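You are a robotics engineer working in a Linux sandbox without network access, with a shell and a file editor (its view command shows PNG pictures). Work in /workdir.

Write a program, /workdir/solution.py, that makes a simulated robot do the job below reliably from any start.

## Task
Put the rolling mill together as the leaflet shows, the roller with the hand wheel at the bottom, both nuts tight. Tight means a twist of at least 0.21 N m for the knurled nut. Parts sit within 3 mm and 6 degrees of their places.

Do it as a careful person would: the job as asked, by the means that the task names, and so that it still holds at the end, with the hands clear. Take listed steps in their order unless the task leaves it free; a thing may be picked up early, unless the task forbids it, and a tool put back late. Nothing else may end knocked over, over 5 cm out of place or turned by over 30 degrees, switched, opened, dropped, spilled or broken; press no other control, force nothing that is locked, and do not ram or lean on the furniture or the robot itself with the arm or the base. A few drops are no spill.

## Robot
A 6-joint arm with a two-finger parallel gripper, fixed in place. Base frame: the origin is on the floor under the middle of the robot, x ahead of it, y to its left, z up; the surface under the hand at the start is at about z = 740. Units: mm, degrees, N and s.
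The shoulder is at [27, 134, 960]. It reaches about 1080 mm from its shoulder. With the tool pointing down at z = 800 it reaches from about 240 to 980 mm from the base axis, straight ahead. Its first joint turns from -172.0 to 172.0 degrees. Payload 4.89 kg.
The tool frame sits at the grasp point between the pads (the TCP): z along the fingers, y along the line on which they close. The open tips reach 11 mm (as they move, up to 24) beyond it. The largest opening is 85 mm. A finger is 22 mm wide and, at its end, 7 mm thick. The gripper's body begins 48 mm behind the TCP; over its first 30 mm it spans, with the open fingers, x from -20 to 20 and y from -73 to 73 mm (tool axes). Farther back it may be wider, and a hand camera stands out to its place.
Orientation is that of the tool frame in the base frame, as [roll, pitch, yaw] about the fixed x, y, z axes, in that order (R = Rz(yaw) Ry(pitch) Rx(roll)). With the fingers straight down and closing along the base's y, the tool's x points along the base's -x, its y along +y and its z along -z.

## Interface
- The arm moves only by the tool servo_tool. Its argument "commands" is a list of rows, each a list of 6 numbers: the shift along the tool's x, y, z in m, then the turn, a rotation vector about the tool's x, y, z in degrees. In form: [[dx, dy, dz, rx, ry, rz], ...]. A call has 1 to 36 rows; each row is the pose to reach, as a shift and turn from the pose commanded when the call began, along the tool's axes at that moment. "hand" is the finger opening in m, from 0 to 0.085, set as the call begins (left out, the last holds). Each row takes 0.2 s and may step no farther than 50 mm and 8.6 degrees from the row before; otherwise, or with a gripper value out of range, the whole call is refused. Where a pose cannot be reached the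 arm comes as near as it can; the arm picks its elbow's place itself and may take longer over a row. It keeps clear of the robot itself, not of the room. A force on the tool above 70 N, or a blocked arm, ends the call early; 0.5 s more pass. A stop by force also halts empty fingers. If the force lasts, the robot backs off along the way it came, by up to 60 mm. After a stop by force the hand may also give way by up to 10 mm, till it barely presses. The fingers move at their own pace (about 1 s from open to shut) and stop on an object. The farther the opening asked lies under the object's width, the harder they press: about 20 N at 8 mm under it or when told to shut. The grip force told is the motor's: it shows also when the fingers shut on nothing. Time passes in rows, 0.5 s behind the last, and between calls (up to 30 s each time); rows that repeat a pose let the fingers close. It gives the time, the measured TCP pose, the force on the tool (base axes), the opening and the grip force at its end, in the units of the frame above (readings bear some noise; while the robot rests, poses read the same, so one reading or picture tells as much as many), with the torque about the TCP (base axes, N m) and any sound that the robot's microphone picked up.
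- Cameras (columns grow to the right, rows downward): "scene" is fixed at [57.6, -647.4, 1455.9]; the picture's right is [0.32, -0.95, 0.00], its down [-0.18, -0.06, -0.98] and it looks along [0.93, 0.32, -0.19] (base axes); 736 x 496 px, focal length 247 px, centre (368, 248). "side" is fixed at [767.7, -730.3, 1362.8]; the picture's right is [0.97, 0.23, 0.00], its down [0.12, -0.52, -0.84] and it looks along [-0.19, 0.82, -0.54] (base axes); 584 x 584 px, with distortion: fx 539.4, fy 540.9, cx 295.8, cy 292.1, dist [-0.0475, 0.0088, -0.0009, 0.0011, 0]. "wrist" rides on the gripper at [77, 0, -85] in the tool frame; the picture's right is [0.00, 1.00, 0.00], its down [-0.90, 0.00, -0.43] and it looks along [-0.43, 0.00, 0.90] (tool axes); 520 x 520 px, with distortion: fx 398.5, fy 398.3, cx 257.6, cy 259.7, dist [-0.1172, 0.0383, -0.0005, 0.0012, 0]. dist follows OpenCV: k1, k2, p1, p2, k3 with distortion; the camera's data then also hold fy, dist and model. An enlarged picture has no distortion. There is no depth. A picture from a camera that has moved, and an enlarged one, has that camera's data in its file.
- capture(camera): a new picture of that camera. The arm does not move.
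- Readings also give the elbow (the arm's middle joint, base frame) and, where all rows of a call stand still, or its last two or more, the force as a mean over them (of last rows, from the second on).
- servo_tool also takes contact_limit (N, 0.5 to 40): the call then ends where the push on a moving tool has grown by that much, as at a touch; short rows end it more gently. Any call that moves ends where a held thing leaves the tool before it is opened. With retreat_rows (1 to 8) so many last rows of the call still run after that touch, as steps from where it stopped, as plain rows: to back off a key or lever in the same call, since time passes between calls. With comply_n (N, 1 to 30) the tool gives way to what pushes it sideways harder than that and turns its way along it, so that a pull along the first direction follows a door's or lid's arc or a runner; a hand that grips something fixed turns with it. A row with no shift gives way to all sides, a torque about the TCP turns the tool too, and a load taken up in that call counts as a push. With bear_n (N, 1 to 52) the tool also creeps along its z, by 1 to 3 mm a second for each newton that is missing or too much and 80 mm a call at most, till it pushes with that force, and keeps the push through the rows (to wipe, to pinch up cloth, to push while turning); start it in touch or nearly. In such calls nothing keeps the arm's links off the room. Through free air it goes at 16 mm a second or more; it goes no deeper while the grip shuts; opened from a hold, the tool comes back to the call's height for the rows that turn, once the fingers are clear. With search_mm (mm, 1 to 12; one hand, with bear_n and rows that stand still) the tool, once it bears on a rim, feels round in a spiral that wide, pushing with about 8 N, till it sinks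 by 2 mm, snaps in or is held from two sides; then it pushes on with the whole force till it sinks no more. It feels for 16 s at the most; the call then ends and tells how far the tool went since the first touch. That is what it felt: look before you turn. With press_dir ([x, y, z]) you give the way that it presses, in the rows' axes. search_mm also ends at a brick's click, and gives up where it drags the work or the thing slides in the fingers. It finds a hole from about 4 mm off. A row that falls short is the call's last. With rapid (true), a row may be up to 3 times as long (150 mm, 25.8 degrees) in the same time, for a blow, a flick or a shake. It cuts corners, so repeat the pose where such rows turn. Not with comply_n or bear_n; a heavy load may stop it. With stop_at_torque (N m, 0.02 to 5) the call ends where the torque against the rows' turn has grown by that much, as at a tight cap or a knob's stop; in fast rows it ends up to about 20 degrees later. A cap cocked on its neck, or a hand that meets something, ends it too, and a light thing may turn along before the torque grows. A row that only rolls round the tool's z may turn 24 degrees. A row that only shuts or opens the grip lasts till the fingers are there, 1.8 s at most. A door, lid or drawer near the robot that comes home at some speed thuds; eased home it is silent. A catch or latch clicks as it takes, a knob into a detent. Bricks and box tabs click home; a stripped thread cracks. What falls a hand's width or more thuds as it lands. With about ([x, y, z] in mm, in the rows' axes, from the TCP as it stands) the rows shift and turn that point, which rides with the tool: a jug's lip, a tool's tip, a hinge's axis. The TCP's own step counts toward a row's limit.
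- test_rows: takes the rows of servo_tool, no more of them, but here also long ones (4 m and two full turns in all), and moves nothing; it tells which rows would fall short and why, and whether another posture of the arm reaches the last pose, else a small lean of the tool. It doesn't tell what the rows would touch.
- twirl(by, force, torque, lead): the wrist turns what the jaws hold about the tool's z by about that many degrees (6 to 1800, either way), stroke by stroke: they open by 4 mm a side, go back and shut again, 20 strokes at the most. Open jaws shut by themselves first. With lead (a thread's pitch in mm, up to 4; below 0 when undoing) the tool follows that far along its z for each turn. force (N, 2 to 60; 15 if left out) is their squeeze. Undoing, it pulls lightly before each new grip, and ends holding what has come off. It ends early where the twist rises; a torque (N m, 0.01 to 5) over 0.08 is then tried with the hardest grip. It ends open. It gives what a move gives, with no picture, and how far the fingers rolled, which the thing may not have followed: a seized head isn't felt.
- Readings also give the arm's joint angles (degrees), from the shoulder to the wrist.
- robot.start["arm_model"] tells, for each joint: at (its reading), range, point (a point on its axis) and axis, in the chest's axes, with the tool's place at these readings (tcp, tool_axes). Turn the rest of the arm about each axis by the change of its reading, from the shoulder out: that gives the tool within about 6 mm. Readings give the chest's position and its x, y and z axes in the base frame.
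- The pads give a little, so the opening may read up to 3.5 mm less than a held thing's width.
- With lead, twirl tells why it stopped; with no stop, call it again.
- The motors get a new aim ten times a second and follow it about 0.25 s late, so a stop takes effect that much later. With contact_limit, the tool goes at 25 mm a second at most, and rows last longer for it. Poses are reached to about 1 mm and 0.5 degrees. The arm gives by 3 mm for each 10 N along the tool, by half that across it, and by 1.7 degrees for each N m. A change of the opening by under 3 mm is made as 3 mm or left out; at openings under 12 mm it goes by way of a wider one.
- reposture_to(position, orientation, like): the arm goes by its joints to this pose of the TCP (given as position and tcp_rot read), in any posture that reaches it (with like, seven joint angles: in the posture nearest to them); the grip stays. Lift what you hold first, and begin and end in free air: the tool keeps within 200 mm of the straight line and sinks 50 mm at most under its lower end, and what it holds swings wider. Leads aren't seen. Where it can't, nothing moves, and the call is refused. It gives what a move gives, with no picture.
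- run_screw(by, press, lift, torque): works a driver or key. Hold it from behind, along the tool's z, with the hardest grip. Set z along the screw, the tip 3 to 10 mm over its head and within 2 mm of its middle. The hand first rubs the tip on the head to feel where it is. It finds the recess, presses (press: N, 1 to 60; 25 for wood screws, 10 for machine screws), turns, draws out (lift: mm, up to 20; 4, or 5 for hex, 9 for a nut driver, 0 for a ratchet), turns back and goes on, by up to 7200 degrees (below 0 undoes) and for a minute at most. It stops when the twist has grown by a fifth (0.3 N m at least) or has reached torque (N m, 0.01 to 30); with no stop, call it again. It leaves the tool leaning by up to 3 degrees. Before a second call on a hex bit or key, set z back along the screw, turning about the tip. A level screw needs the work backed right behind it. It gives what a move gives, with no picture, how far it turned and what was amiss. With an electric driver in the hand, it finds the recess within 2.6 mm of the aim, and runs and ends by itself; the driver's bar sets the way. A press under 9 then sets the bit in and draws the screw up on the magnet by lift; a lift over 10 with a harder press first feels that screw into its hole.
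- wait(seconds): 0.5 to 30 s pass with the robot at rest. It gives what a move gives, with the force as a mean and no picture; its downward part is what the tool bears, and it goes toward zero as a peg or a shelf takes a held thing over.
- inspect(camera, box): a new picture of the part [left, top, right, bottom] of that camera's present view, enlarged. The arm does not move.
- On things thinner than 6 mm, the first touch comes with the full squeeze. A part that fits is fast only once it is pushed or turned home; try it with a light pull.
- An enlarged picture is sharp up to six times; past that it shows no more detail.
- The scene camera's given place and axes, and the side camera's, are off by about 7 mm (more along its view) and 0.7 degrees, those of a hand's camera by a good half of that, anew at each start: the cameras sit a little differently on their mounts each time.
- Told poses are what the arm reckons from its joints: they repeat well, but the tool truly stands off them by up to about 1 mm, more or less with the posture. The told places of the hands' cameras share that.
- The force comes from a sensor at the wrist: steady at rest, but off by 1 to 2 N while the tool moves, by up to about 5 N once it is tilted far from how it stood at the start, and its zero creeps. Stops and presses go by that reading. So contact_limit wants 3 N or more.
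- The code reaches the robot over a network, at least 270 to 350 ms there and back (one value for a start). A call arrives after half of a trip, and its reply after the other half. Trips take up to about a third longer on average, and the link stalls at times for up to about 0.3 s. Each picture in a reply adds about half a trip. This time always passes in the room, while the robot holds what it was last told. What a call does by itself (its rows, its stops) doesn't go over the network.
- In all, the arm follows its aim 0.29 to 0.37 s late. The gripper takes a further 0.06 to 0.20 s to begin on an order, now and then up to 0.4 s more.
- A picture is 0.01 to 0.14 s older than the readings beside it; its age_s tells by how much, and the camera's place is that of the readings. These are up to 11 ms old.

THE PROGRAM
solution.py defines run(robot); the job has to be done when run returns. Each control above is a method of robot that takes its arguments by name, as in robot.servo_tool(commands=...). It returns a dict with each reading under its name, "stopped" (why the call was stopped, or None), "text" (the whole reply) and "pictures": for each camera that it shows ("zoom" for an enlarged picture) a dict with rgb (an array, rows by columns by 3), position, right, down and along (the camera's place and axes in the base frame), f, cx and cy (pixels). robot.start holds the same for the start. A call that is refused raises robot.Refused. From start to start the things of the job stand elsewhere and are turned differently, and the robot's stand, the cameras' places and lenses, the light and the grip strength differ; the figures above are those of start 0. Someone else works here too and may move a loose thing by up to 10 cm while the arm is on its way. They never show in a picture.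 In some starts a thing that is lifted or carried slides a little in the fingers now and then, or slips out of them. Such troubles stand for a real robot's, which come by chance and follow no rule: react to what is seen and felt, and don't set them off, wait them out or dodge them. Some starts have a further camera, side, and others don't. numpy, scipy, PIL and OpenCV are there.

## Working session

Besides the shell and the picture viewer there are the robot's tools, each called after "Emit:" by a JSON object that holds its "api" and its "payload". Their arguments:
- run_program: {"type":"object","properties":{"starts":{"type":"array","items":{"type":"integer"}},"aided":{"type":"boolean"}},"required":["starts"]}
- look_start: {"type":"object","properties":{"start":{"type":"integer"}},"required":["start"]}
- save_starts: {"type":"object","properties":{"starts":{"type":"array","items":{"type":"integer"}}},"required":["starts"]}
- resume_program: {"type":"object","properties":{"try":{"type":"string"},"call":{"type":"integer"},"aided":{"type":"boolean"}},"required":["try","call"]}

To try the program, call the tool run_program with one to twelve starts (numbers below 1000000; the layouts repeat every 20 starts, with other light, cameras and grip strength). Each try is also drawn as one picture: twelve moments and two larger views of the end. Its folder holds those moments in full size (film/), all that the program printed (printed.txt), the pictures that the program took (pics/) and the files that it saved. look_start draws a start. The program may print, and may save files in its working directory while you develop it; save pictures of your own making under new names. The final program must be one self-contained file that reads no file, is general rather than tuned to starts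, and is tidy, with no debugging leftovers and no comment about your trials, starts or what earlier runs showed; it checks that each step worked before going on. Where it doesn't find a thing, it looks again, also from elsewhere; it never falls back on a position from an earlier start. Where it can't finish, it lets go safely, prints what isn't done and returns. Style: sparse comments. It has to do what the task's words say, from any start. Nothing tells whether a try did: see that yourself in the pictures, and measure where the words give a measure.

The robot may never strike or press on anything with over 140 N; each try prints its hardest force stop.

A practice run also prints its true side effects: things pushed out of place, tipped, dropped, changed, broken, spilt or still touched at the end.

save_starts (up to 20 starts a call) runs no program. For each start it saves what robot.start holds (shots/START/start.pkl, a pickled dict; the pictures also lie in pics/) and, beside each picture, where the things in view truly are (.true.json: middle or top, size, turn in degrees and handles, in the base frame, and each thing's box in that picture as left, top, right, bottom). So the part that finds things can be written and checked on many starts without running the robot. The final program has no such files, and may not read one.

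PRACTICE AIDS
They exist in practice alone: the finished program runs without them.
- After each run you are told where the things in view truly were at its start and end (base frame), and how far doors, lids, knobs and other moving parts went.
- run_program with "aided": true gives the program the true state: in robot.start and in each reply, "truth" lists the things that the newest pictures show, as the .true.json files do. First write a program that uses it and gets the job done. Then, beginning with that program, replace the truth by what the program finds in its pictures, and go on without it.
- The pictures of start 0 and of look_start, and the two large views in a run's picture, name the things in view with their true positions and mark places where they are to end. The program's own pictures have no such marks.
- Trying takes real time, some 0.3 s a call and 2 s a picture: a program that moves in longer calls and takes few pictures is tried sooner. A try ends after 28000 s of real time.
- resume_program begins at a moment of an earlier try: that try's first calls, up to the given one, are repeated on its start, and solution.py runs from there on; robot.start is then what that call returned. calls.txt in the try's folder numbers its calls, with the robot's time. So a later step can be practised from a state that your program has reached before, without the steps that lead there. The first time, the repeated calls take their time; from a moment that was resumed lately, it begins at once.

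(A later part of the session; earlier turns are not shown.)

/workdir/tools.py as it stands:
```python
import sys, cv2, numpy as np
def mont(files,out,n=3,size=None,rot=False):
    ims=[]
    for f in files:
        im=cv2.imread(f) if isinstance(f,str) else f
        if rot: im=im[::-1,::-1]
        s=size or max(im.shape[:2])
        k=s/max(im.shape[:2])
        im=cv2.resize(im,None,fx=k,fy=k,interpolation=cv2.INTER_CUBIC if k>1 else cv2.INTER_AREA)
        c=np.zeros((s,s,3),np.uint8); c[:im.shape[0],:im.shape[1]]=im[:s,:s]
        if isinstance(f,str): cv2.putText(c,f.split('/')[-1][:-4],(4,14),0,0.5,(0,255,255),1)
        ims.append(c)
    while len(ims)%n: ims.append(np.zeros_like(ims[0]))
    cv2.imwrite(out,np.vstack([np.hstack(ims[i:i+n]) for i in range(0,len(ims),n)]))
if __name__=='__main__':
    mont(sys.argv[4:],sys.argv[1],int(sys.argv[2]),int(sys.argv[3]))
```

Emit:
{"api": "run_program", "payload": {"starts": [1]}}

```text
start 1: the program ran to its end; ended at 58 s after 39 calls; force stops 0; side effects: mill nut0 is still touched; picture: runs/005_start1/film.png
truly, at the start (base frame, mm): bronze saddle middle [797.0, -110.0, 758.0], turned 50.0 degrees; bronze saddle middle [677.0, 258.0, 749.0], turned 63.0 degrees; spring block middle [565.0, 32.0, 765.0], turned -146.0 degrees; spring block middle [864.0, 81.0, 750.0], turned -174.0 degrees; pressure block middle [606.0, -36.0, 759.0], turned 46.0 degrees; pressure block middle [820.0, -17.0, 759.0], turned -173.0 degrees; plain roller middle [505.0, 333.0, 780.0], turned -136.0 degrees; pattern roller middle [436.0, 281.0, 780.0], turned -135.0 degrees; mill yoke middle [390.0, 206.0, 764.0], turned -45.0 degrees; feed table middle [723.0, -98.0, 763.0], turned -45.0 degrees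; knurled nut middle [692.0, -31.0, 756.0], turned -8.0 degrees; knurled nut middle [695.0, -145.0, 756.0], turned -85.0 degrees; mill frame middle [599.0, 146.0, 808.0], turned -45.0 degrees; beige job board middle [574.0, 122.0, 760.0], turned -45.0 degrees; rolling mill leaflet middle [801.0, 324.0, 873.0], turned -46.0 degrees
truly, at the end (base frame, mm): bronze saddle middle [797.0, -110.0, 758.0], turned 50.0 degrees; bronze saddle middle [677.0, 258.0, 749.0], turned 63.0 degrees; spring block middle [565.0, 32.0, 765.0], turned -146.0 degrees; spring block middle [864.0, 81.0, 750.0], turned -174.0 degrees; pressure block middle [606.0, -36.0, 759.0], turned 46.0 degrees; pressure block middle [820.0, -17.0, 759.0], turned -173.0 degrees; plain roller middle [505.0, 333.0, 780.0], turned -136.0 degrees; pattern roller middle [436.0, 281.0, 780.0], turned -135.0 degrees; mill yoke middle [390.0, 206.0, 764.0], turned -45.0 degrees; feed table middle [723.0, -98.0, 763.0], turned -45.0 degrees; knurled nut middle [645.0, -133.0, 944.0], turned 73.0 degrees; knurled nut middle [695.0, -145.0, 756.0], turned -85.0 degrees; mill frame middle [599.0, 146.0, 808.0], turned -45.0 degrees; beige job board middle [574.0, 122.0, 760.0], turned -45.0 degrees
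d [0. 0. 0.] 50.4 366.2 258.4 259.1
inspect side 2.3952252864837646
go [ 640. -120.  960.] err [-0.6  0.2 -0.3] [-0.13  0.05  0.1 ] None [-24.7, 16.6, 0.0, 98.4, 115.0, 90.1, -139.8] [-0.5, 0.3, -0.2]
move 4.85646653175354 16.9
x21 wait 3.06 insp 1.6 [ 76.61   0.29 -84.47] [-25.59  -0.1   90.02] moved [0. 0. 0.] 21.3 366.2 258.4 259.1
inspect side 1.9141700267791748
go [ 640. -120.  960.] err [-0.7  0.3 -0.4] [-0. -0. -0.] None [-24.8, 16.6, 0.0, 98.4, 115.0, 90.0, -49.8] [0.2, 0.4, -0.3]
move 7.387123107910156 24.8
y21 wait 2.58 insp 1.62 [ 77.     0.18 -84.5 ] [-25.59   0.11  90.03] moved [0. 0. 0.] 21.3 366.2 258.4 259.1
inspect side 1.9567234516143799
go [ 640. -120.  960.] err [-0.7  0.3 -0.4] [-0.  -0.   0.1] None [-24.8, 16.6, 0.0, 98.4, 115.0, 90.0, -49.8] [-0.1, 0.2, -0.2]
move 4.356281280517578 31.3
y85 wait 2.38 insp 1.46 [ 77.     0.18 -84.5 ] [-25.59   0.11  90.03] moved [0. 0. 0.] 84.9 366.2 258.4 259.1
inspect side 1.969161033630371
go [692. -31. 856.] err [-0.4 -0.1  0. ] [-0.  -0.   0.1] None [-15.1, 28.7, 0.0, 98.1, 126.8, 90.0, -40.1] [0.4, -0.2, 0.2]
go [692. -31. 778.] err [-0.4 -0.2 -0.3] [-0.  -0.   0.1] None [-15.1, 35.8, 0.0, 100.8, 136.6, 90.0, -40.2] [0.5, 0.1, 0.2]
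nut0 wait 2.04 insp 1.31 [ 77.4    0.26 -84.7 ] [-25.59   0.11  90.04] moved [0.  0.  0.1] 44.7 366.2 258.4 259.1
go [692. -31. 778.] err [-0.4 -0.3 -0.2] [-0.  -0.   0.1] None [-15.1, 35.8, 0.0, 100.8, 136.6, 90.0, -40.2] [0.5, 0.3, 0.2]
time: 45.2
position: [691.6, -31.3, 777.8]
tcp_rot: [180.0, 0.0, -154.9]
contact_force: [0.4, 0.2, 0.1]
mean force: [0.51, 0.15, 0.23]
torque: [-0.04, 0.06, 0.02]
opening: 27.9
grasp_force: 40.1
joint angles: [-15.1, 35.8, 0.0, 100.8, 136.6, 90.0, -40.2]
elbow: [302.1, -58.1, 1305.2]
chest position: [-0.1, -0.0, 959.9]
chest axes: [[1.0, 0.0, 0.0], [0.0, 1.0, 0.0], [0.0, 0.0, 1.0]]
go [692. -31. 906.] err [-0.6 -0.2 -0.4] [-0.  -0.   0.1] None [-15.1, 25.0, 0.0, 95.3, 120.2, 90.0, -40.2] [0.2, 0.0, -0.5]
nut1 wait 4.28 insp 2.43 [ 77.18   0.26 -84.7 ] [-25.6    0.11  90.04] moved [ 0.1 -0.1  0. ] 27.9 366.2 258.4 259.1
go [ 640. -120.  960.] err [-0.4  0.  -0.5] [-0.05 -0.13 -0.3 ] None [-24.8, 16.5, 0.0, 98.5, 115.1, 90.0, -139.5] [0.7, 0.1, -0.6]
go [ 640. -120.  960.] err [-0.5  0.  -0.4] [ 0.01 -0.08  0.06] None [-11.9, 17.6, 0.0, 117.5, 164.4, 123.0, -135.8] [-1.4, 2.8, -2.5]
nut2 wait 6.24 insp 3.04 [ 76.92   0.25 -84.7 ] [-2.560e+01 -2.000e-02  9.007e+01] moved [0. 0. 0.] 27.9 366.2 258.4 259.1
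inspect side 3.1184191703796387
```

```bash
cd /workdir; P=runs/005_start1; head -12 $P/printed.txt; python3 tools.py tmp/m.png 3 640 $P/z_g_{x85,x21,y21,y85}.png $P/z_nut_side.png $P/pics/03[0-4]_zoom.png; ls $P/pics
```

```text
[ 831.1 -419.2 1537.2] 115.00337203135214
go [ 640. -120.  960.] err [-0.6  0.1 -0.4] [-0.13  0.05  0.1 ] None [-24.7, 16.6, 0.0, 98.4, 115.0, 90.1, -139.9] [-0.7, 0.0, -0.2]
move 7.476081609725952 4.2
x85 wait 2.72 insp 1.39 [ 76.61   0.29 -84.47] [-2.559e+01 -9.000e-02  9.002e+01] moved [0.  0.1 0.1] 85.2 366.2 258.4 259.1
inspect side 1.7294583320617676
go [ 640. -120.  960.] err [-0.6  0.2 -0.3] [-0.13  0.05  0.1 ] None [-24.7, 16.6, 0.0, 98.4, 115.0, 90.1, -139.8] [-0.5, 0.1, -0.1]
move 3.5536577701568604 10.6
x50 wait 2.75 insp 1.38 [ 76.61   0.29 -84.47] [-2.559e+01 -9.000e-02  9.002e+01] moved [0. 0. 0.] 50.4 366.2 258.4 259.1
inspect side 2.3952252864837646
go [ 640. -120.  960.] err [-0.6  0.2 -0.3] [-0.13  0.05  0.1 ] None [-24.7, 16.6, 0.0, 98.4, 115.0, 90.1, -139.8] [-0.5, 0.3, -0.2]
move 4.85646653175354 16.9
x21 wait 3.06 insp 1.6 [ 76.61   0.29 -84.47] [-25.59  -0.1   90.02] moved [0. 0. 0.] 21.3 366.2 258.4 259.1
000_scene.json
000_scene.png
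000_side.json
000_side.png
000_wrist.json
000_wrist.png
005_zoom.json
005_zoom.png
006_zoom.json
006_zoom.png
011_zoom.json
011_zoom.png
012_zoom.json
012_zoom.png
017_zoom.json
017_zoom.png
018_zoom.json
018_zoom.png
023_zoom.json
023_zoom.png
024_zoom.json
024_zoom.png
029_zoom.json
029_zoom.png
030_zoom.json
030_zoom.png
035_zoom.json
035_zoom.png
042_zoom.json
042_zoom.png
047_zoom.json
047_zoom.png
048_zoom.json
048_zoom.png
```

View /workdir/tmp/m.png

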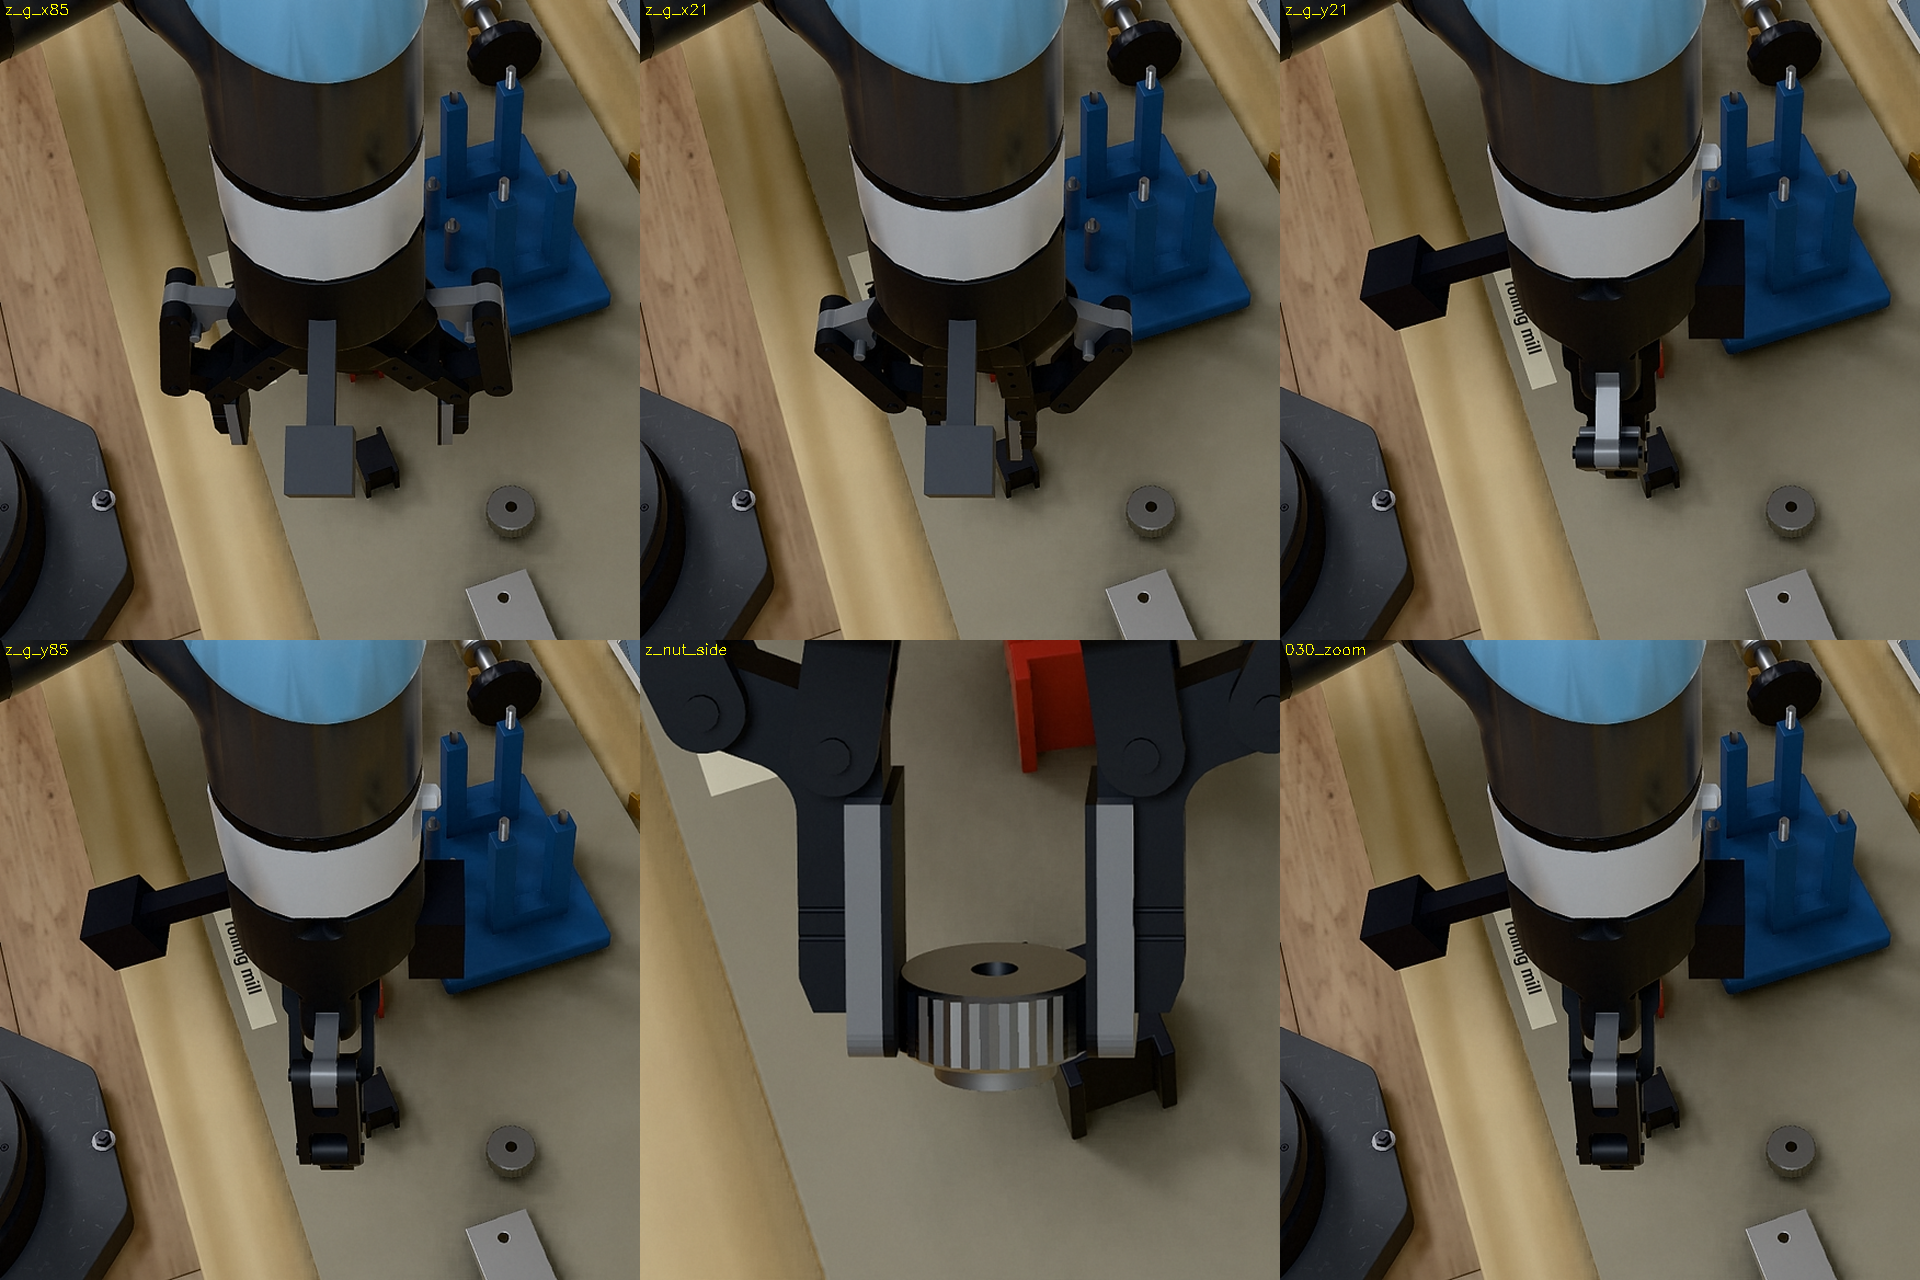

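```bash
cd /workdir; mkdir -p src; cat > src/a_geom.py <<'EOF'
"""Assembles the rolling mill: saddles, hand-wheel roller, spring blocks, pattern roller,
pressure blocks, yoke, two nuts, feed table.

Parts are found by fitting solid models to the edges in the hand camera's pictures.
Poses are 4x4 matrices; lengths are in mm and angles in degrees.
"""
import itertools

import cv2
import numpy as np
from scipy.spatial import ConvexHull
from scipy.spatial.transform import Rotation

X, Y, Z = np.eye(3)


class Trouble(Exception):
    """A step did not work out."""


# ---------------------------------------------------------------- geometry

def unit(v):
    return v / np.maximum(np.linalg.norm(v, axis=-1, keepdims=True), 1e-9)


def pose(R=np.eye(3), p=(0, 0, 0)):
    T = np.eye(4)
    T[:3, :3], T[:3, 3] = R, p
    return T


def shift(*p):
    return pose(p=np.hstack(p))


def turn(axis, angle):
    return pose(Rotation.from_rotvec(np.radians(angle) * np.asarray(axis, float)).as_matrix())


def twist(v):
    return pose(Rotation.from_rotvec(np.radians(v[3:])).as_matrix(), v[:3])


def untwist(T):
    return np.r_[T[:3, 3], Rotation.from_matrix(T[:3, :3]).as_rotvec(degrees=True)]


def inv(T):
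    return pose(T[:3, :3].T, -T[:3, :3].T @ T[:3, 3])


def apply(T, points):
    return np.asarray(points, float) @ T[:3, :3].T + T[:3, 3]


def gap(A, B):
    v = untwist(inv(A) @ B)
    return np.linalg.norm(v[:3]), np.linalg.norm(v[3:])


def angle(a, b):
    return np.degrees(np.arccos(np.clip(unit(a) @ unit(b), -1, 1)))


def box(x, y, z):
    return np.array(list(itertools.product(x, y, z)), float)


def lathe(profile, at=(0, 0), sides=24, axis=2):
    a = (np.arange(sides) + 0.5) * 2 * np.pi / sides
    V = np.vstack([np.c_[at[0] + r * np.cos(a), at[1] + r * np.sin(a), np.full(sides, h)] for r, h in profile])
    return np.roll(V, axis + 1, axis=1)


class Shape:
    """A union of convex pieces, with sample points on its outer edges."""

    def __init__(self, pieces, holes=(), bevel=0.0, step=1.5):
        self.pieces, self.bevel = pieces, bevel
        self.corners = np.vstack(pieces)
        planes, edges = [], []
        for V in pieces:
            hull = ConvexHull(V)
            planes.append(np.unique(hull.equations.round(5), axis=0))
            N = hull.equations[:, :3]
            for i, face in enumerate(hull.simplices):
                for k, j in enumerate(hull.neighbors[i]):
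                    if j > i and N[i] @ N[j] < 0.9999:
                        a, b = V[np.delete(face, k)]
                        n = max(1, round(np.linalg.norm(b - a) / step))
                        edges += [[a + (b - a) * (s + 0.5) / n, unit(b - a), N[i], N[j]] for s in range(n)]
        self.planes = np.vstack(planes)
        self.first = np.cumsum([0] + [len(p) for p in planes[:-1]])
        edges = np.array(edges)
        p, n1, n2 = edges[:, 0], edges[:, 2], edges[:, 3]
        c = np.sum(n1 * n2, 1, keepdims=True)
        bare = [self.distance(p + 0.1 * unit(c * a - b) + 0.02 * a) > 0 for a, b in ((n1, n2), (n2, n1))]
        edges = list(edges[bare[0] & bare[1]])
        for x, y, z, r, side in holes:
            for a in np.linspace(0, 2 * np.pi, max(16, int(6 * r / step)), endpoint=False):
                out = np.array([np.cos(a), np.sin(a), 0])
                edges.append([np.array([x, y, z]) + r * out, np.cross(Z, out), side * Z, -out])
        self.p, self.t, self.n1, self.n2 = np.array(edges).transpose(1, 0, 2)

    def distance(self, points):
        d = points @ self.planes[:, :3].T + self.planes[:, 3]
        return np.maximum.reduceat(d, self.first, axis=1).min(1)

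    def hides(self, eye, points, grow=-0.05):
        """Whether the shape lies between the eye and each point."""
        height = self.planes[:, :3] @ eye + self.planes[:, 3] - grow
        rate = (points - eye) @ self.planes[:, :3].T
        with np.errstate(divide='ignore', invalid='ignore'):
            t = -height / rate
        enter = np.maximum.reduceat(np.where(rate < 0, t, 0), self.first, axis=1)
        leave = np.minimum.reduceat(np.where(rate >= 0, t, 1), self.first, axis=1)
        return (enter < np.minimum(leave, 1)).any(1)

    def outline(self, eye):
        """Edge points that face the eye: indices, places, and which of them are on the silhouette."""
        ray = unit(eye - self.p)
        f1, f2 = np.sum(ray * self.n1, 1), np.sum(ray * self.n2, 1)
        c = np.sum(self.n1 * self.n2, 1)
        rim = f1 * f2 < 0
        i = np.flatnonzero(rim | ((f1 > 0) & (f2 > 0) & (c < 0.8)))
        i = i[~self.hides(eye, self.p[i])]
        middle = self.n1[i] + self.n2[i]
        across = unit(np.cross(ray[i], self.t[i]))
        across *= np.sign(np.sum(across * middle, 1, keepdims=True))
        out = np.where(rim[i, None], across, unit(middle))
        return i, self.p[i] + self.bevel * (out - middle / (1 + c[i, None])), rim[i]
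EOF
P=runs/005_start1; python3 tools.py tmp/m.png 3 640 $P/pics/{005,017,042}_zoom.png
```

```text
(no output)
```

View /workdir/tmp/m.png

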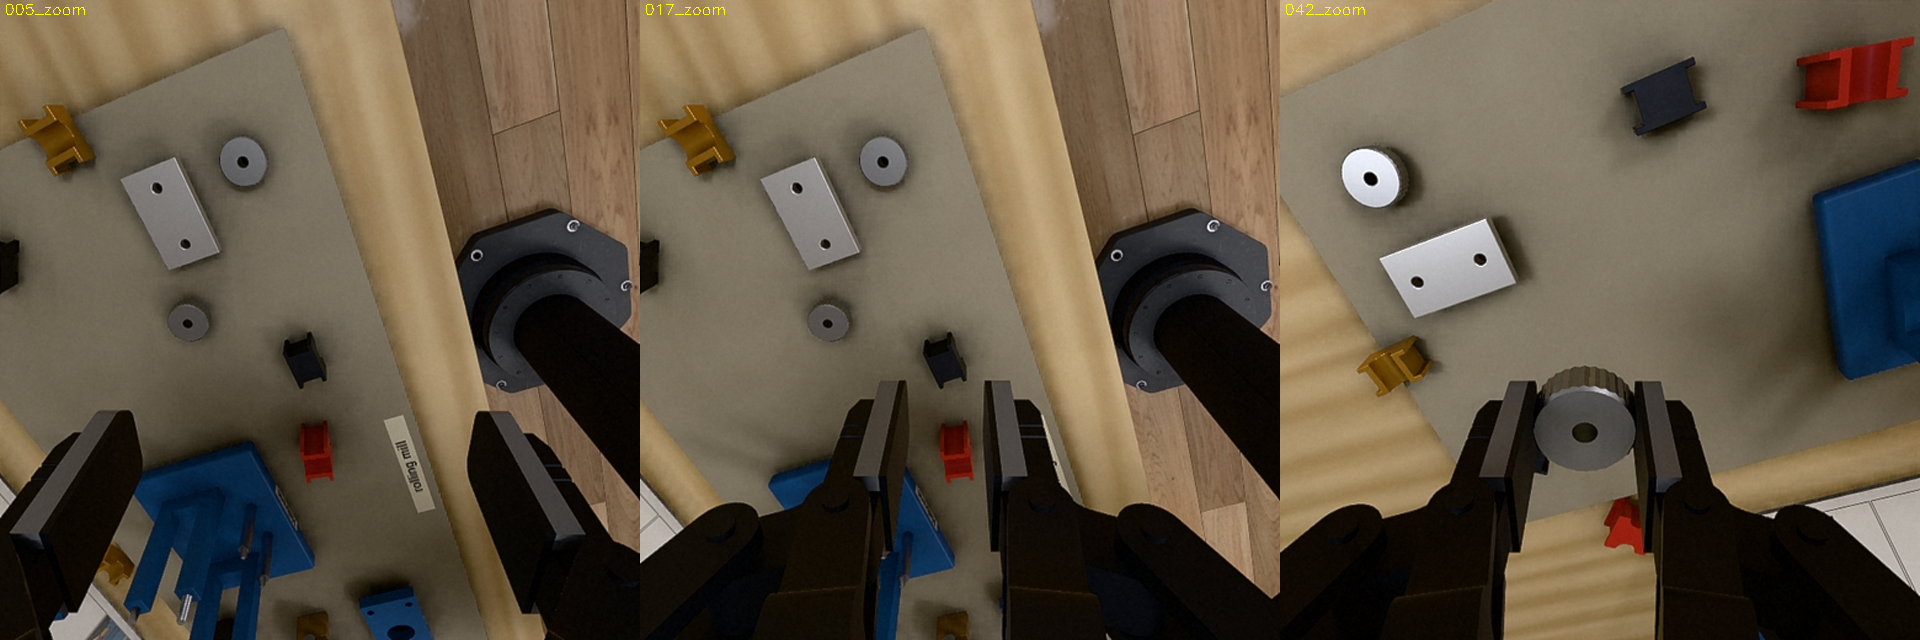

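```bash
cd /workdir; cat > src/c_vision.py <<'EOF'


# ---------------------------------------------------------------- fitting models to pictures

class View:
    """An undistorted picture; `told` is the camera pose that came with it."""

    def __init__(self, picture, mount=np.eye(4), opening=85.0):
        self.rgb, self.f = picture['rgb'], picture['f']
        self.centre = np.array([picture['cx'], picture['cy']]) - 0.5
        axes = np.array([picture['right'], picture['down'], picture['along']], float).T
        self.told = pose(Rotation.from_matrix(axes).as_matrix(), picture['position'])
        self.camera, self.opening = self.told @ mount, opening
        self.size = np.array(self.rgb.shape[1::-1])
        self.tones, self.blurs = np.log(self.rgb.astype(np.float32) + 14), {}

    def pixels(self, points):
        return points[:, :2] / np.maximum(points[:, 2:], 1) * self.f + self.centre

    def project(self, points):
        return self.pixels(apply(inv(self.camera), np.atleast_2d(points)))

    def rays(self, uv):
        uv = np.atleast_2d(uv)
        return np.c_[(uv - self.centre) / self.f, np.ones(len(uv))] @ self.camera[:3, :3].T

    def on_level(self, uv, z):
        rays, eye = self.rays(uv), self.camera[:3, 3]
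        return eye + rays * (z - eye[2]) / np.minimum(rays[:, 2:], -1e-3)

    def inside(self, uv, margin=2):
        return np.all((uv > margin) & (uv < self.size - 1 - margin), axis=-1)

    def sample(self, uv, blur):
        if blur not in self.blurs:
            self.blurs[blur] = cv2.GaussianBlur(self.tones, (0, 0), blur)
        flat = uv.reshape(len(uv), -1, 2).astype(np.float32)
        values = cv2.remap(self.blurs[blur], flat, None, cv2.INTER_LINEAR, borderMode=cv2.BORDER_REPLICATE)
        return values.reshape(uv.shape[:-1] + (3,))


class Matches:
    """Pairs a shape's visible edge points with picture edges up to `reach` mm away."""

    def __init__(self, view, shape, T, reach, blockers=()):
        C = inv(view.camera) @ T
        i, p, rim = shape.outline(inv(C)[:3, 3])
        q = apply(C, p)
        keep = view.inside(view.pixels(q), 4) & (q[:, 2] > 20)
        for other, B in blockers:
            k = np.flatnonzero(keep)
            B = inv(B) @ view.camera
            keep[k] = ~other.hides(B[:3, 3], apply(B, q[k]), grow=0.4)
        self.view, self.index, self.p, self.rim, q = view, i[keep], p[keep], rim[keep], q[keep]
        self.count = len(q)
        self.line, self.weight, self.offset = np.zeros((self.count, 3)), np.zeros(self.count), np.zeros(self.count)
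        if not self.count:
            return
        self.mm = np.median(q[:, 2]) / view.f
        uv = view.pixels(q)
        along = view.pixels(q + 0.1 * shape.t[self.index] @ C[:3, :3].T) - uv
        length = np.linalg.norm(along, axis=1) * self.mm / 0.1
        along = unit(along)
        normal = along[:, ::-1] * [-1, 1]
        stride = 2.0 ** np.clip(np.round(np.log2(reach / self.mm / 7)), -0.5, 3)
        n = int(max(reach / self.mm, 2.5) / stride) + 2
        s = np.arange(-n, n + 1) * stride
        beside = np.array([-1.5, 0, 1.5]) * max(stride, 0.4 / self.mm)
        grid = uv[:, None, None] + s[:, None, None] * normal[:, None, None] + beside[:, None] * along[:, None, None]
        profile = view.sample(grid, max(0.7, 0.6 * stride)).mean(2)
        slope = np.linalg.norm(profile[:, 2:] - profile[:, :-2], axis=2)
        a, b, c = slope[:, :-2], slope[:, 1:-1], slope[:, 2:]
        merit = np.sqrt(b) * np.exp(-(s[2:-2] / s[-1]) ** 2 * 1.2) * ((b > a) & (b >= c))
        best = np.arange(self.count), merit.argmax(1)
        a, b, c = a[best], b[best], c[best]
        found = s[2:-2][best[1]] + stride * np.clip(0.5 * (c - a) / np.maximum(2 * b - a - c, 1e-6), -0.5, 0.5)
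        hit = uv + found[:, None] * normal
        self.line = np.c_[normal, -np.sum(normal * (hit - view.centre), 1) / view.f]
        self.offset = found * self.mm
        self.weight = (np.clip((b - 0.03) / 0.12, 0, 1) * (merit[best] > 0) * np.minimum(length, 1)
                       * np.where(self.rim, 1, 0.5))
        self.length = np.minimum(length, 1) * np.where(self.rim, 1, 0.5)

    def misses(self, C):
        """How far in mm each point lies off its edge, with the shape at C in the camera's frame."""
        q = apply(C, self.p)
        return np.sum(q * self.line, 1) / q[:, 2] * self.mm * self.view.f

    def support(self):
        """The length of edge that is borne out by the picture, and the length that is in view."""
        if not self.count:
            return 0.0, 0.0
        return np.sum(self.weight * np.exp(-(self.offset / max(0.4, 0.9 * self.mm)) ** 2)), self.length.sum()


def fit(shape, T, views, reaches=(4, 2.5, 1.5, 0.8, 0.6), slack=(30, 30, 30, 30, 30, 30), blockers=None, anchor=None):
    """Refines a pose; `slack` is how far it may stray from `anchor` along and about its own axes.

    Returns the pose and the share of its edges that the pictures bear out.
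    """
    anchor = T if anchor is None else anchor
    stiff = 1 / np.asarray(slack, float) ** 2
    blockers = blockers or (lambda view: ())
    for reach in reaches:
        matches = [m for m in (Matches(v, shape, T, reach, blockers(v)) for v in views) if m.count]
        for _ in range(4):
            H, g = np.diag(stiff), stiff * untwist(inv(anchor) @ T)
            for m in matches:
                C = inv(m.view.camera) @ T
                q, miss = apply(C, m.p), m.misses(C)
                n = m.line @ C[:3, :3] * (m.mm * m.view.f / q[:, 2:])
                J = np.c_[n, np.radians(np.cross(m.p, n))]
                spread = max(0.35 * reach, 0.5 * m.mm)
                w = m.weight / (1 + (miss / spread) ** 2) ** 2 / (3 * spread) ** 2
                H, g = H + J.T @ (J * w[:, None]), g + J.T @ (miss * w)
            T = T @ twist(-np.linalg.solve(H, g))
    good, seen = np.sum([Matches(v, shape, T, 0.8, blockers(v)).support() for v in views], axis=0)
    return T, good / max(seen, 25)
EOF
cat > src/b_models.py <<'EOF'


# ---------------------------------------------------------------- the parts

def block_shape(height, top_seat=None, bottom_seat=None):
    """An H-shaped bearing block. A seat is given by how far its axis lies inside the face."""
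    r = 7.5
    ys = np.r_[-11.5, -r * np.cos(np.linspace(0, np.pi, 11)), 11.5]

    def level(y, seat):
        return height / 2 - (0 if seat is None else seat + np.sqrt(max(r * r - y * y, 0)))

    pieces = []
    for a, b in zip(ys, ys[1:]):
        seats = (top_seat, bottom_seat) if abs(a + b) < 2 * r else (None, None)
        pieces.append(np.array([[x, y, s * level(y, seat)] for x in (-10.5, 10.5) for y in (a, b)
                                for s, seat in zip((1, -1), seats)]))
    for sx, sy in itertools.product((-1, 1), repeat=2):
        pieces.append(box((7.5 * sx, 10.5 * sx), (11.5 * sy, 16 * sy), (-height / 2, height / 2)))
    return Shape(pieces, bevel=0.5, step=1.2)


def frame_shape():
    pieces = [box((-75, 75), (-68, 44), (0, 14))]
    for sx in (-1, 1):
        pieces.append(box((35 * sx, 49 * sx), (-12, 12), (14, 28)))
        pieces.append(lathe([(5, 14), (5, 55)], (18 * sx, -43), 16))
        pieces.append(lathe([(2.5, 55), (2.5, 60), (1.6, 62)], (18 * sx, -43), 12))
        for sy in (-1, 1):
            top = 119 if sx != sy else 110
            pieces.append(box((35 * sx, 49 * sx), (12 * sy, 26 * sy), (14, 102)))
            pieces.append(lathe([(3, 102), (3, top - 2.5), (1.9, top)], (42 * sx, 19 * sy), 12))
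    return Shape(pieces, bevel=0.8, step=2)
EOF
cat > build.sh <<'EOF'
#!/bin/bash
cd /workdir; cat src/[a-y]_*.py > core.py
EOF
chmod +x build.sh; ./build.sh
cat > dev.py <<'EOF'
import pickle, json, glob, time, cv2, numpy as np
from core import *
from tools import mont
np.set_printoptions(precision=2,suppress=True,linewidth=170)
def draw(view,items,scale=1,reach=0.8,gain=1.0):
    im=np.clip(255*(view.rgb[:,:,::-1]/255.)**(1/gain),0,255).astype(np.uint8)
    im=cv2.resize(im,None,fx=scale,fy=scale,interpolation=cv2.INTER_CUBIC)
    for it in items:
        shape,T=it[:2]
        m=Matches(view,shape,T,reach,it[2] if len(it)>2 else ())
        if not m.count: continue
        uv=view.project(apply(T,m.p))
        for (u,v),w,o in zip(uv,m.weight,m.offset):
            col=(0,255,0) if w>0.2 and abs(o)<max(0.35,0.8*m.mm) else (255,0,255)
            cv2.circle(im,(int(((u+.5)*scale-.5)*16),int(((v+.5)*scale-.5)*16)),14,col,-1,cv2.LINE_AA,4)
    return im
def loadpic(base):
    d=json.load(open(base+'.json')); d['rgb']=cv2.imread(base+'.png')[:,:,::-1].copy(); return d
EOF
cat > fitdims.py <<'EOF'
from dev import *
from scipy.optimize import least_squares
import sys
L=pickle.load(open('runs/003_start1/log.pkl','rb'))
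names=[k for k in L if k.startswith('frame_')]
views=[View(L[k]) for k in names]
S=frame_shape()
T=shift(599,146,749)@turn(Z,-45)@shift(0,12,0)
# per-view fit to see how consistent the model is
ims=[]
for k,v in zip(names,views):
    if k[-1]=='1': continue
    Tv,sc=fit(S,T,[v],reaches=(8,6,4,3,2,1.5,1,.8))
    print(k,untwist(inv(T)@Tv),sc)
    ims.append(draw(v,[(S,Tv)],1.3,gain=1.4))
mont(ims,'tmp/m.png',3)
EOF
python3 fitdims.py
```

```text
frame_top [ 1.87  1.47  4.91  1.14  0.06 -0.1 ] 0.705738407383917
frame_front [2.18 0.41 6.37 2.54 0.1  0.03] 0.544174408080047
frame_right [0.85 3.61 4.56 1.06 0.03 0.25] 0.48253333514062063
frame_left [-1.46 -3.51  1.98  0.58 -0.04 -0.02] 0.5360799524345038
frame_diag [0.36 2.53 2.06 1.01 0.77 0.55] 0.4402965907904703
```

View /workdir/tmp/m.png

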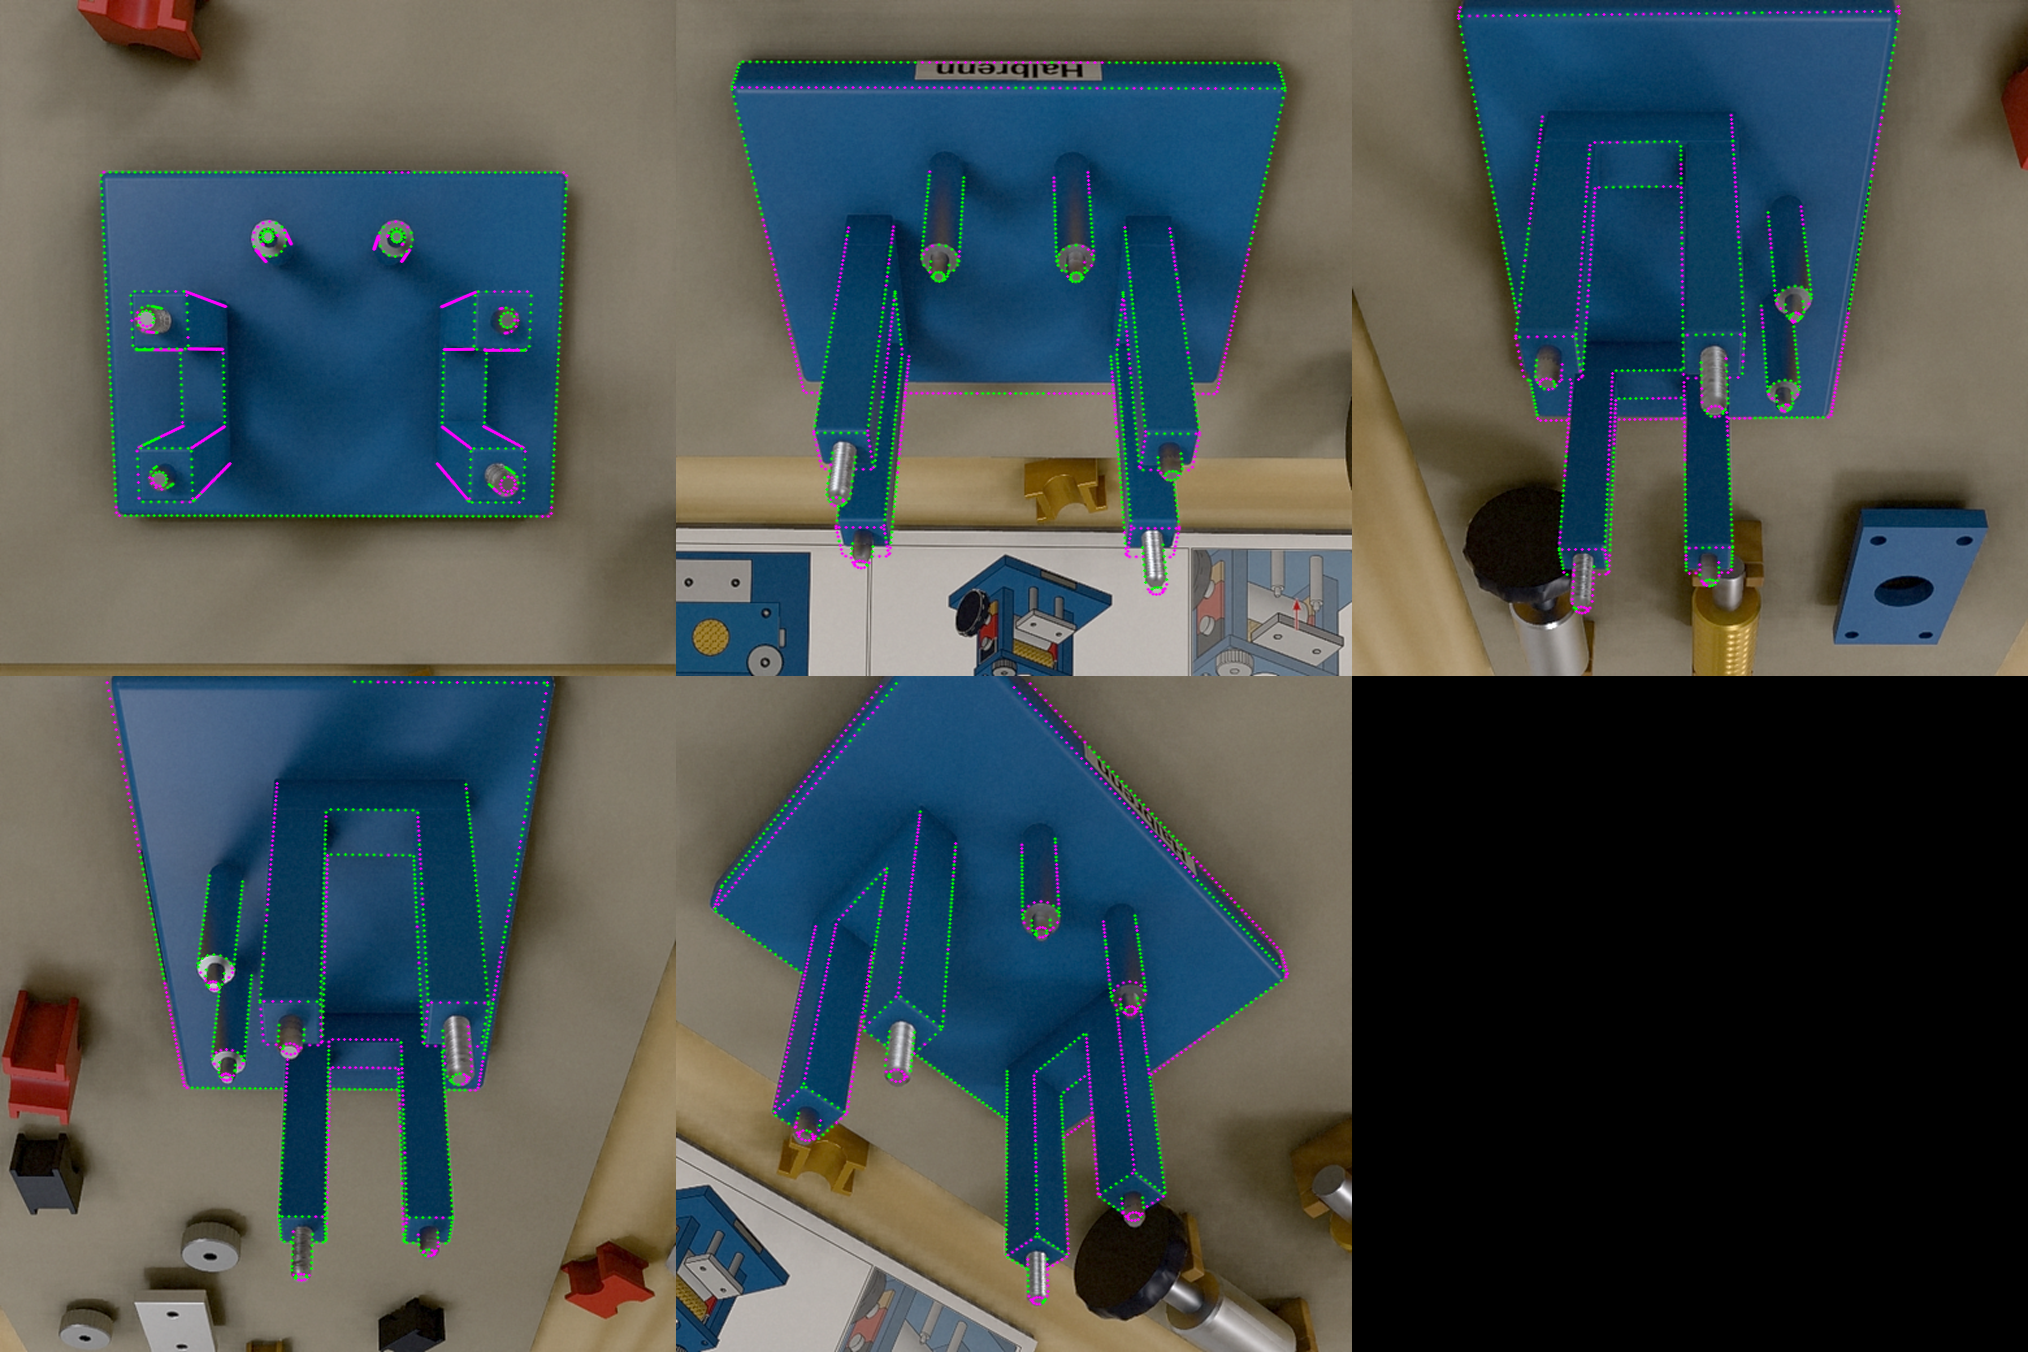

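```bash
cd /workdir; cat >> dev.py <<'EOF'

from scipy.spatial import cKDTree
def dimfit(build,P,free,T,pics,mount,fitmount=True,reaches=(3,2,1.5,1,.8,.6,.5,.5),groups=None,arm=(0.35,0.05),inhand=False,blockers=None,fixT=False,creases=0.3):
    P=dict(P); groups=groups or list(range(len(pics))); G=max(groups)+1
    E=[np.eye(4) for _ in range(G)]; views=[View(p) for p in pics]; nP=len(free); P0=dict(P)
    for reach in reaches:
        S=build(P); D=[]
        for k in free:
            S2=build(dict(P,**{k:P[k]+2e-3}))
            _,j=cKDTree(np.c_[S2.p,S2.n1+S2.n2]).query(np.c_[S.p,S.n1+S.n2]); d=(S2.p[j]-S.p)/2e-3; d[np.abs(d).max(1)>4]=0; D.append(d)
        D=np.array(D).reshape(nP,len(S.p),3)
        for v,g in zip(views,groups): v.camera=v.told@E[g]@mount
        ms=[Matches(v,S,T,reach,blockers(v) if blockers else ()) for v in views]
        n=nP+12+6*G; x=np.zeros(n)
        for it in range(4):
            H=np.zeros((n,n)); b=np.zeros(n)
            pri=np.r_[np.full(nP,3.),np.full(6,1e-4 if fixT else 50.),[5,5,5,.6,.6,.6] if fitmount else [1e-4]*6,np.tile([arm[0]]*3+[arm[1]]*3,G)]
            cur=np.r_[[P[k]-P0[k] for k in free],np.zeros(6),untwist(mount) if fitmount else np.zeros(6),np.hstack([untwist(e) for e in E])]
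            H+=np.diag(1/pri**2); b+=(cur+x)/pri**2
            for m,g in zip(ms,groups):
                if not m.count: continue
                C=inv(m.view.camera)@T; q=apply(C,m.p); k=m.mm*m.view.f/q[:,2:]; nc=m.line*k; no=nc@C[:3,:3]
                J=np.zeros((m.count,n)); J[:,:nP]=np.einsum('pnk,nk->np',D[:,m.index],no)
                J[:,nP:nP+6]=np.c_[no,np.radians(np.cross(m.p,no))]
                Jc=-np.c_[nc,np.radians(np.cross(q,nc))]; J[:,nP+6:nP+12]=Jc; J[:,nP+12+6*g:nP+18+6*g]=Jc
                r=m.misses(C)+J@x; sp=max(.35*reach,.5*m.mm); w=m.weight/(1+(r/sp)**2)**2/(2*sp)**2*np.where(m.rim,1,creases)
                H+=J.T@(J*w[:,None]); b+=J.T@(r*w)
            x-=np.linalg.solve(H,b)
        for i,k in enumerate(free): P[k]+=x[i]
        T=T@twist(x[nP:nP+6]); mount=mount@twist(x[nP+6:nP+12]); E=[e@twist(x[nP+12+6*g:nP+18+6*g]) for g,e in enumerate(E)]
    sd=np.sqrt(np.diag(np.linalg.inv(H)))
    print({k:f'{P[k]:.2f}±{s:.2f}' for k,s in zip(free,sd)}); print('mount',untwist(mount),sd[nP+6:nP+12]); print('T',untwist(T)); print('E',np.array([untwist(e) for e in E]).tolist() if 0 else np.abs([untwist(e) for e in E]).max(0))
    for v,g in zip(views,groups): v.camera=v.told@E[g]@mount
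    return P,T,mount,views,build(P)
EOF
cat > fitdims.py <<'EOF'
from dev import *
L=pickle.load(open('runs/003_start1/log.pkl','rb'))
names=[k for k in L if k.startswith('frame_')]
gn=[k[6:].rstrip('-1') for k in names]; groups=[sorted(set(gn)).index(g) for g in gn]
def build(P):
    g=type('o',(),P)
    pieces=[box((-g.bx,g.bx),(g.by0,g.by1),(0,g.bh))]
    for sx in (-1,1):
        pieces.append(box((g.xi*sx,g.xo*sx),(-g.yi,g.yi),(g.bh,g.sill)))
        pieces.append(lathe([(g.pr,g.bh),(g.pr,g.ph)],(g.px*sx,g.py),16))
        pieces.append(lathe([(g.qr,g.ph),(g.qr,g.qh-g.qc),(g.qt,g.qh)],(g.px*sx,g.py),12))
        for sy in (-1,1):
            top=g.stud if sx!=sy else g.pin
            pieces.append(box((g.xi*sx,g.xo*sx),(g.yi*sy,g.yo*sy),(g.bh,g.top)))
            pieces.append(lathe([(g.sr,g.top),(g.sr,top-g.sc),(g.st,top)],((g.xi+g.xo)/2*sx,(g.yi+g.yo)/2*sy),12))
    return Shape(pieces,bevel=0.7,step=2)
P=dict(bx=75,by0=-68,by1=44,bh=12,xi=35,xo=49,yi=12,yo=26,sill=27,pr=5,ph=54,px=18,py=-43,qr=2.5,qh=61,qc=2,qt=1.6,stud=119,pin=110,top=101,sr=3,sc=2.5,st=1.9)
T=shift(599,146,749)@turn(Z,-45)@shift(0,12,0)
P,T,mount,views,S=dimfit(build,P,[k for k in P if k!='bx'],T,[L[k] for k in names],np.eye(4),groups=groups,reaches=(6,5,4,3,3,2,2,1.5,1,.8,.6,.5,.5))
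pickle.dump(mount,open('tmp/mount1.pkl','wb'))
print(names)
mont([draw(views[i],[(S,T)],1.3,gain=1.4) for i in (0,3,4,6,7,10)],'tmp/m.png',3)
EOF
time python3 fitdims.py
```

```text
{'by0': '-65.88±0.06', 'by1': '46.09±0.06', 'bh': '11.42±0.20', 'xi': '35.23±0.03', 'xo': '49.05±0.04', 'yi': '12.13±0.02', 'yo': '25.95±0.03', 'sill': '26.71±0.21', 'pr': '4.97±0.03', 'ph': '54.36±0.90', 'px': '18.07±0.05', 'py': '-42.09±0.05', 'qr': '4.77±0.11', 'qh': '60.98±2.13', 'qc': '2.02±2.13', 'qt': '1.60±3.00', 'stud': '116.25±0.19', 'pin': '108.10±0.19', 'top': '98.78±0.18', 'sr': '3.06±0.02', 'sc': '1.79±0.19', 'st': '2.03±0.06'}
mount [ 3.45 -2.35  3.22 -0.2  -0.02 -0.12] [0.33 0.48 0.48 0.04 0.07 0.06]
T [605.94 154.47 752.34   0.08  -0.02 -44.96]
E [0.15 0.12 0.18 0.02 0.01 0.02]
['frame_top', 'frame_top-1', 'frame_top1', 'frame_front', 'frame_front-1', 'frame_front1', 'frame_right', 'frame_right-1', 'frame_right1', 'frame_left', 'frame_diag']
real	0m15.683s
user	0m30.031s
sys	0m0.792s
```

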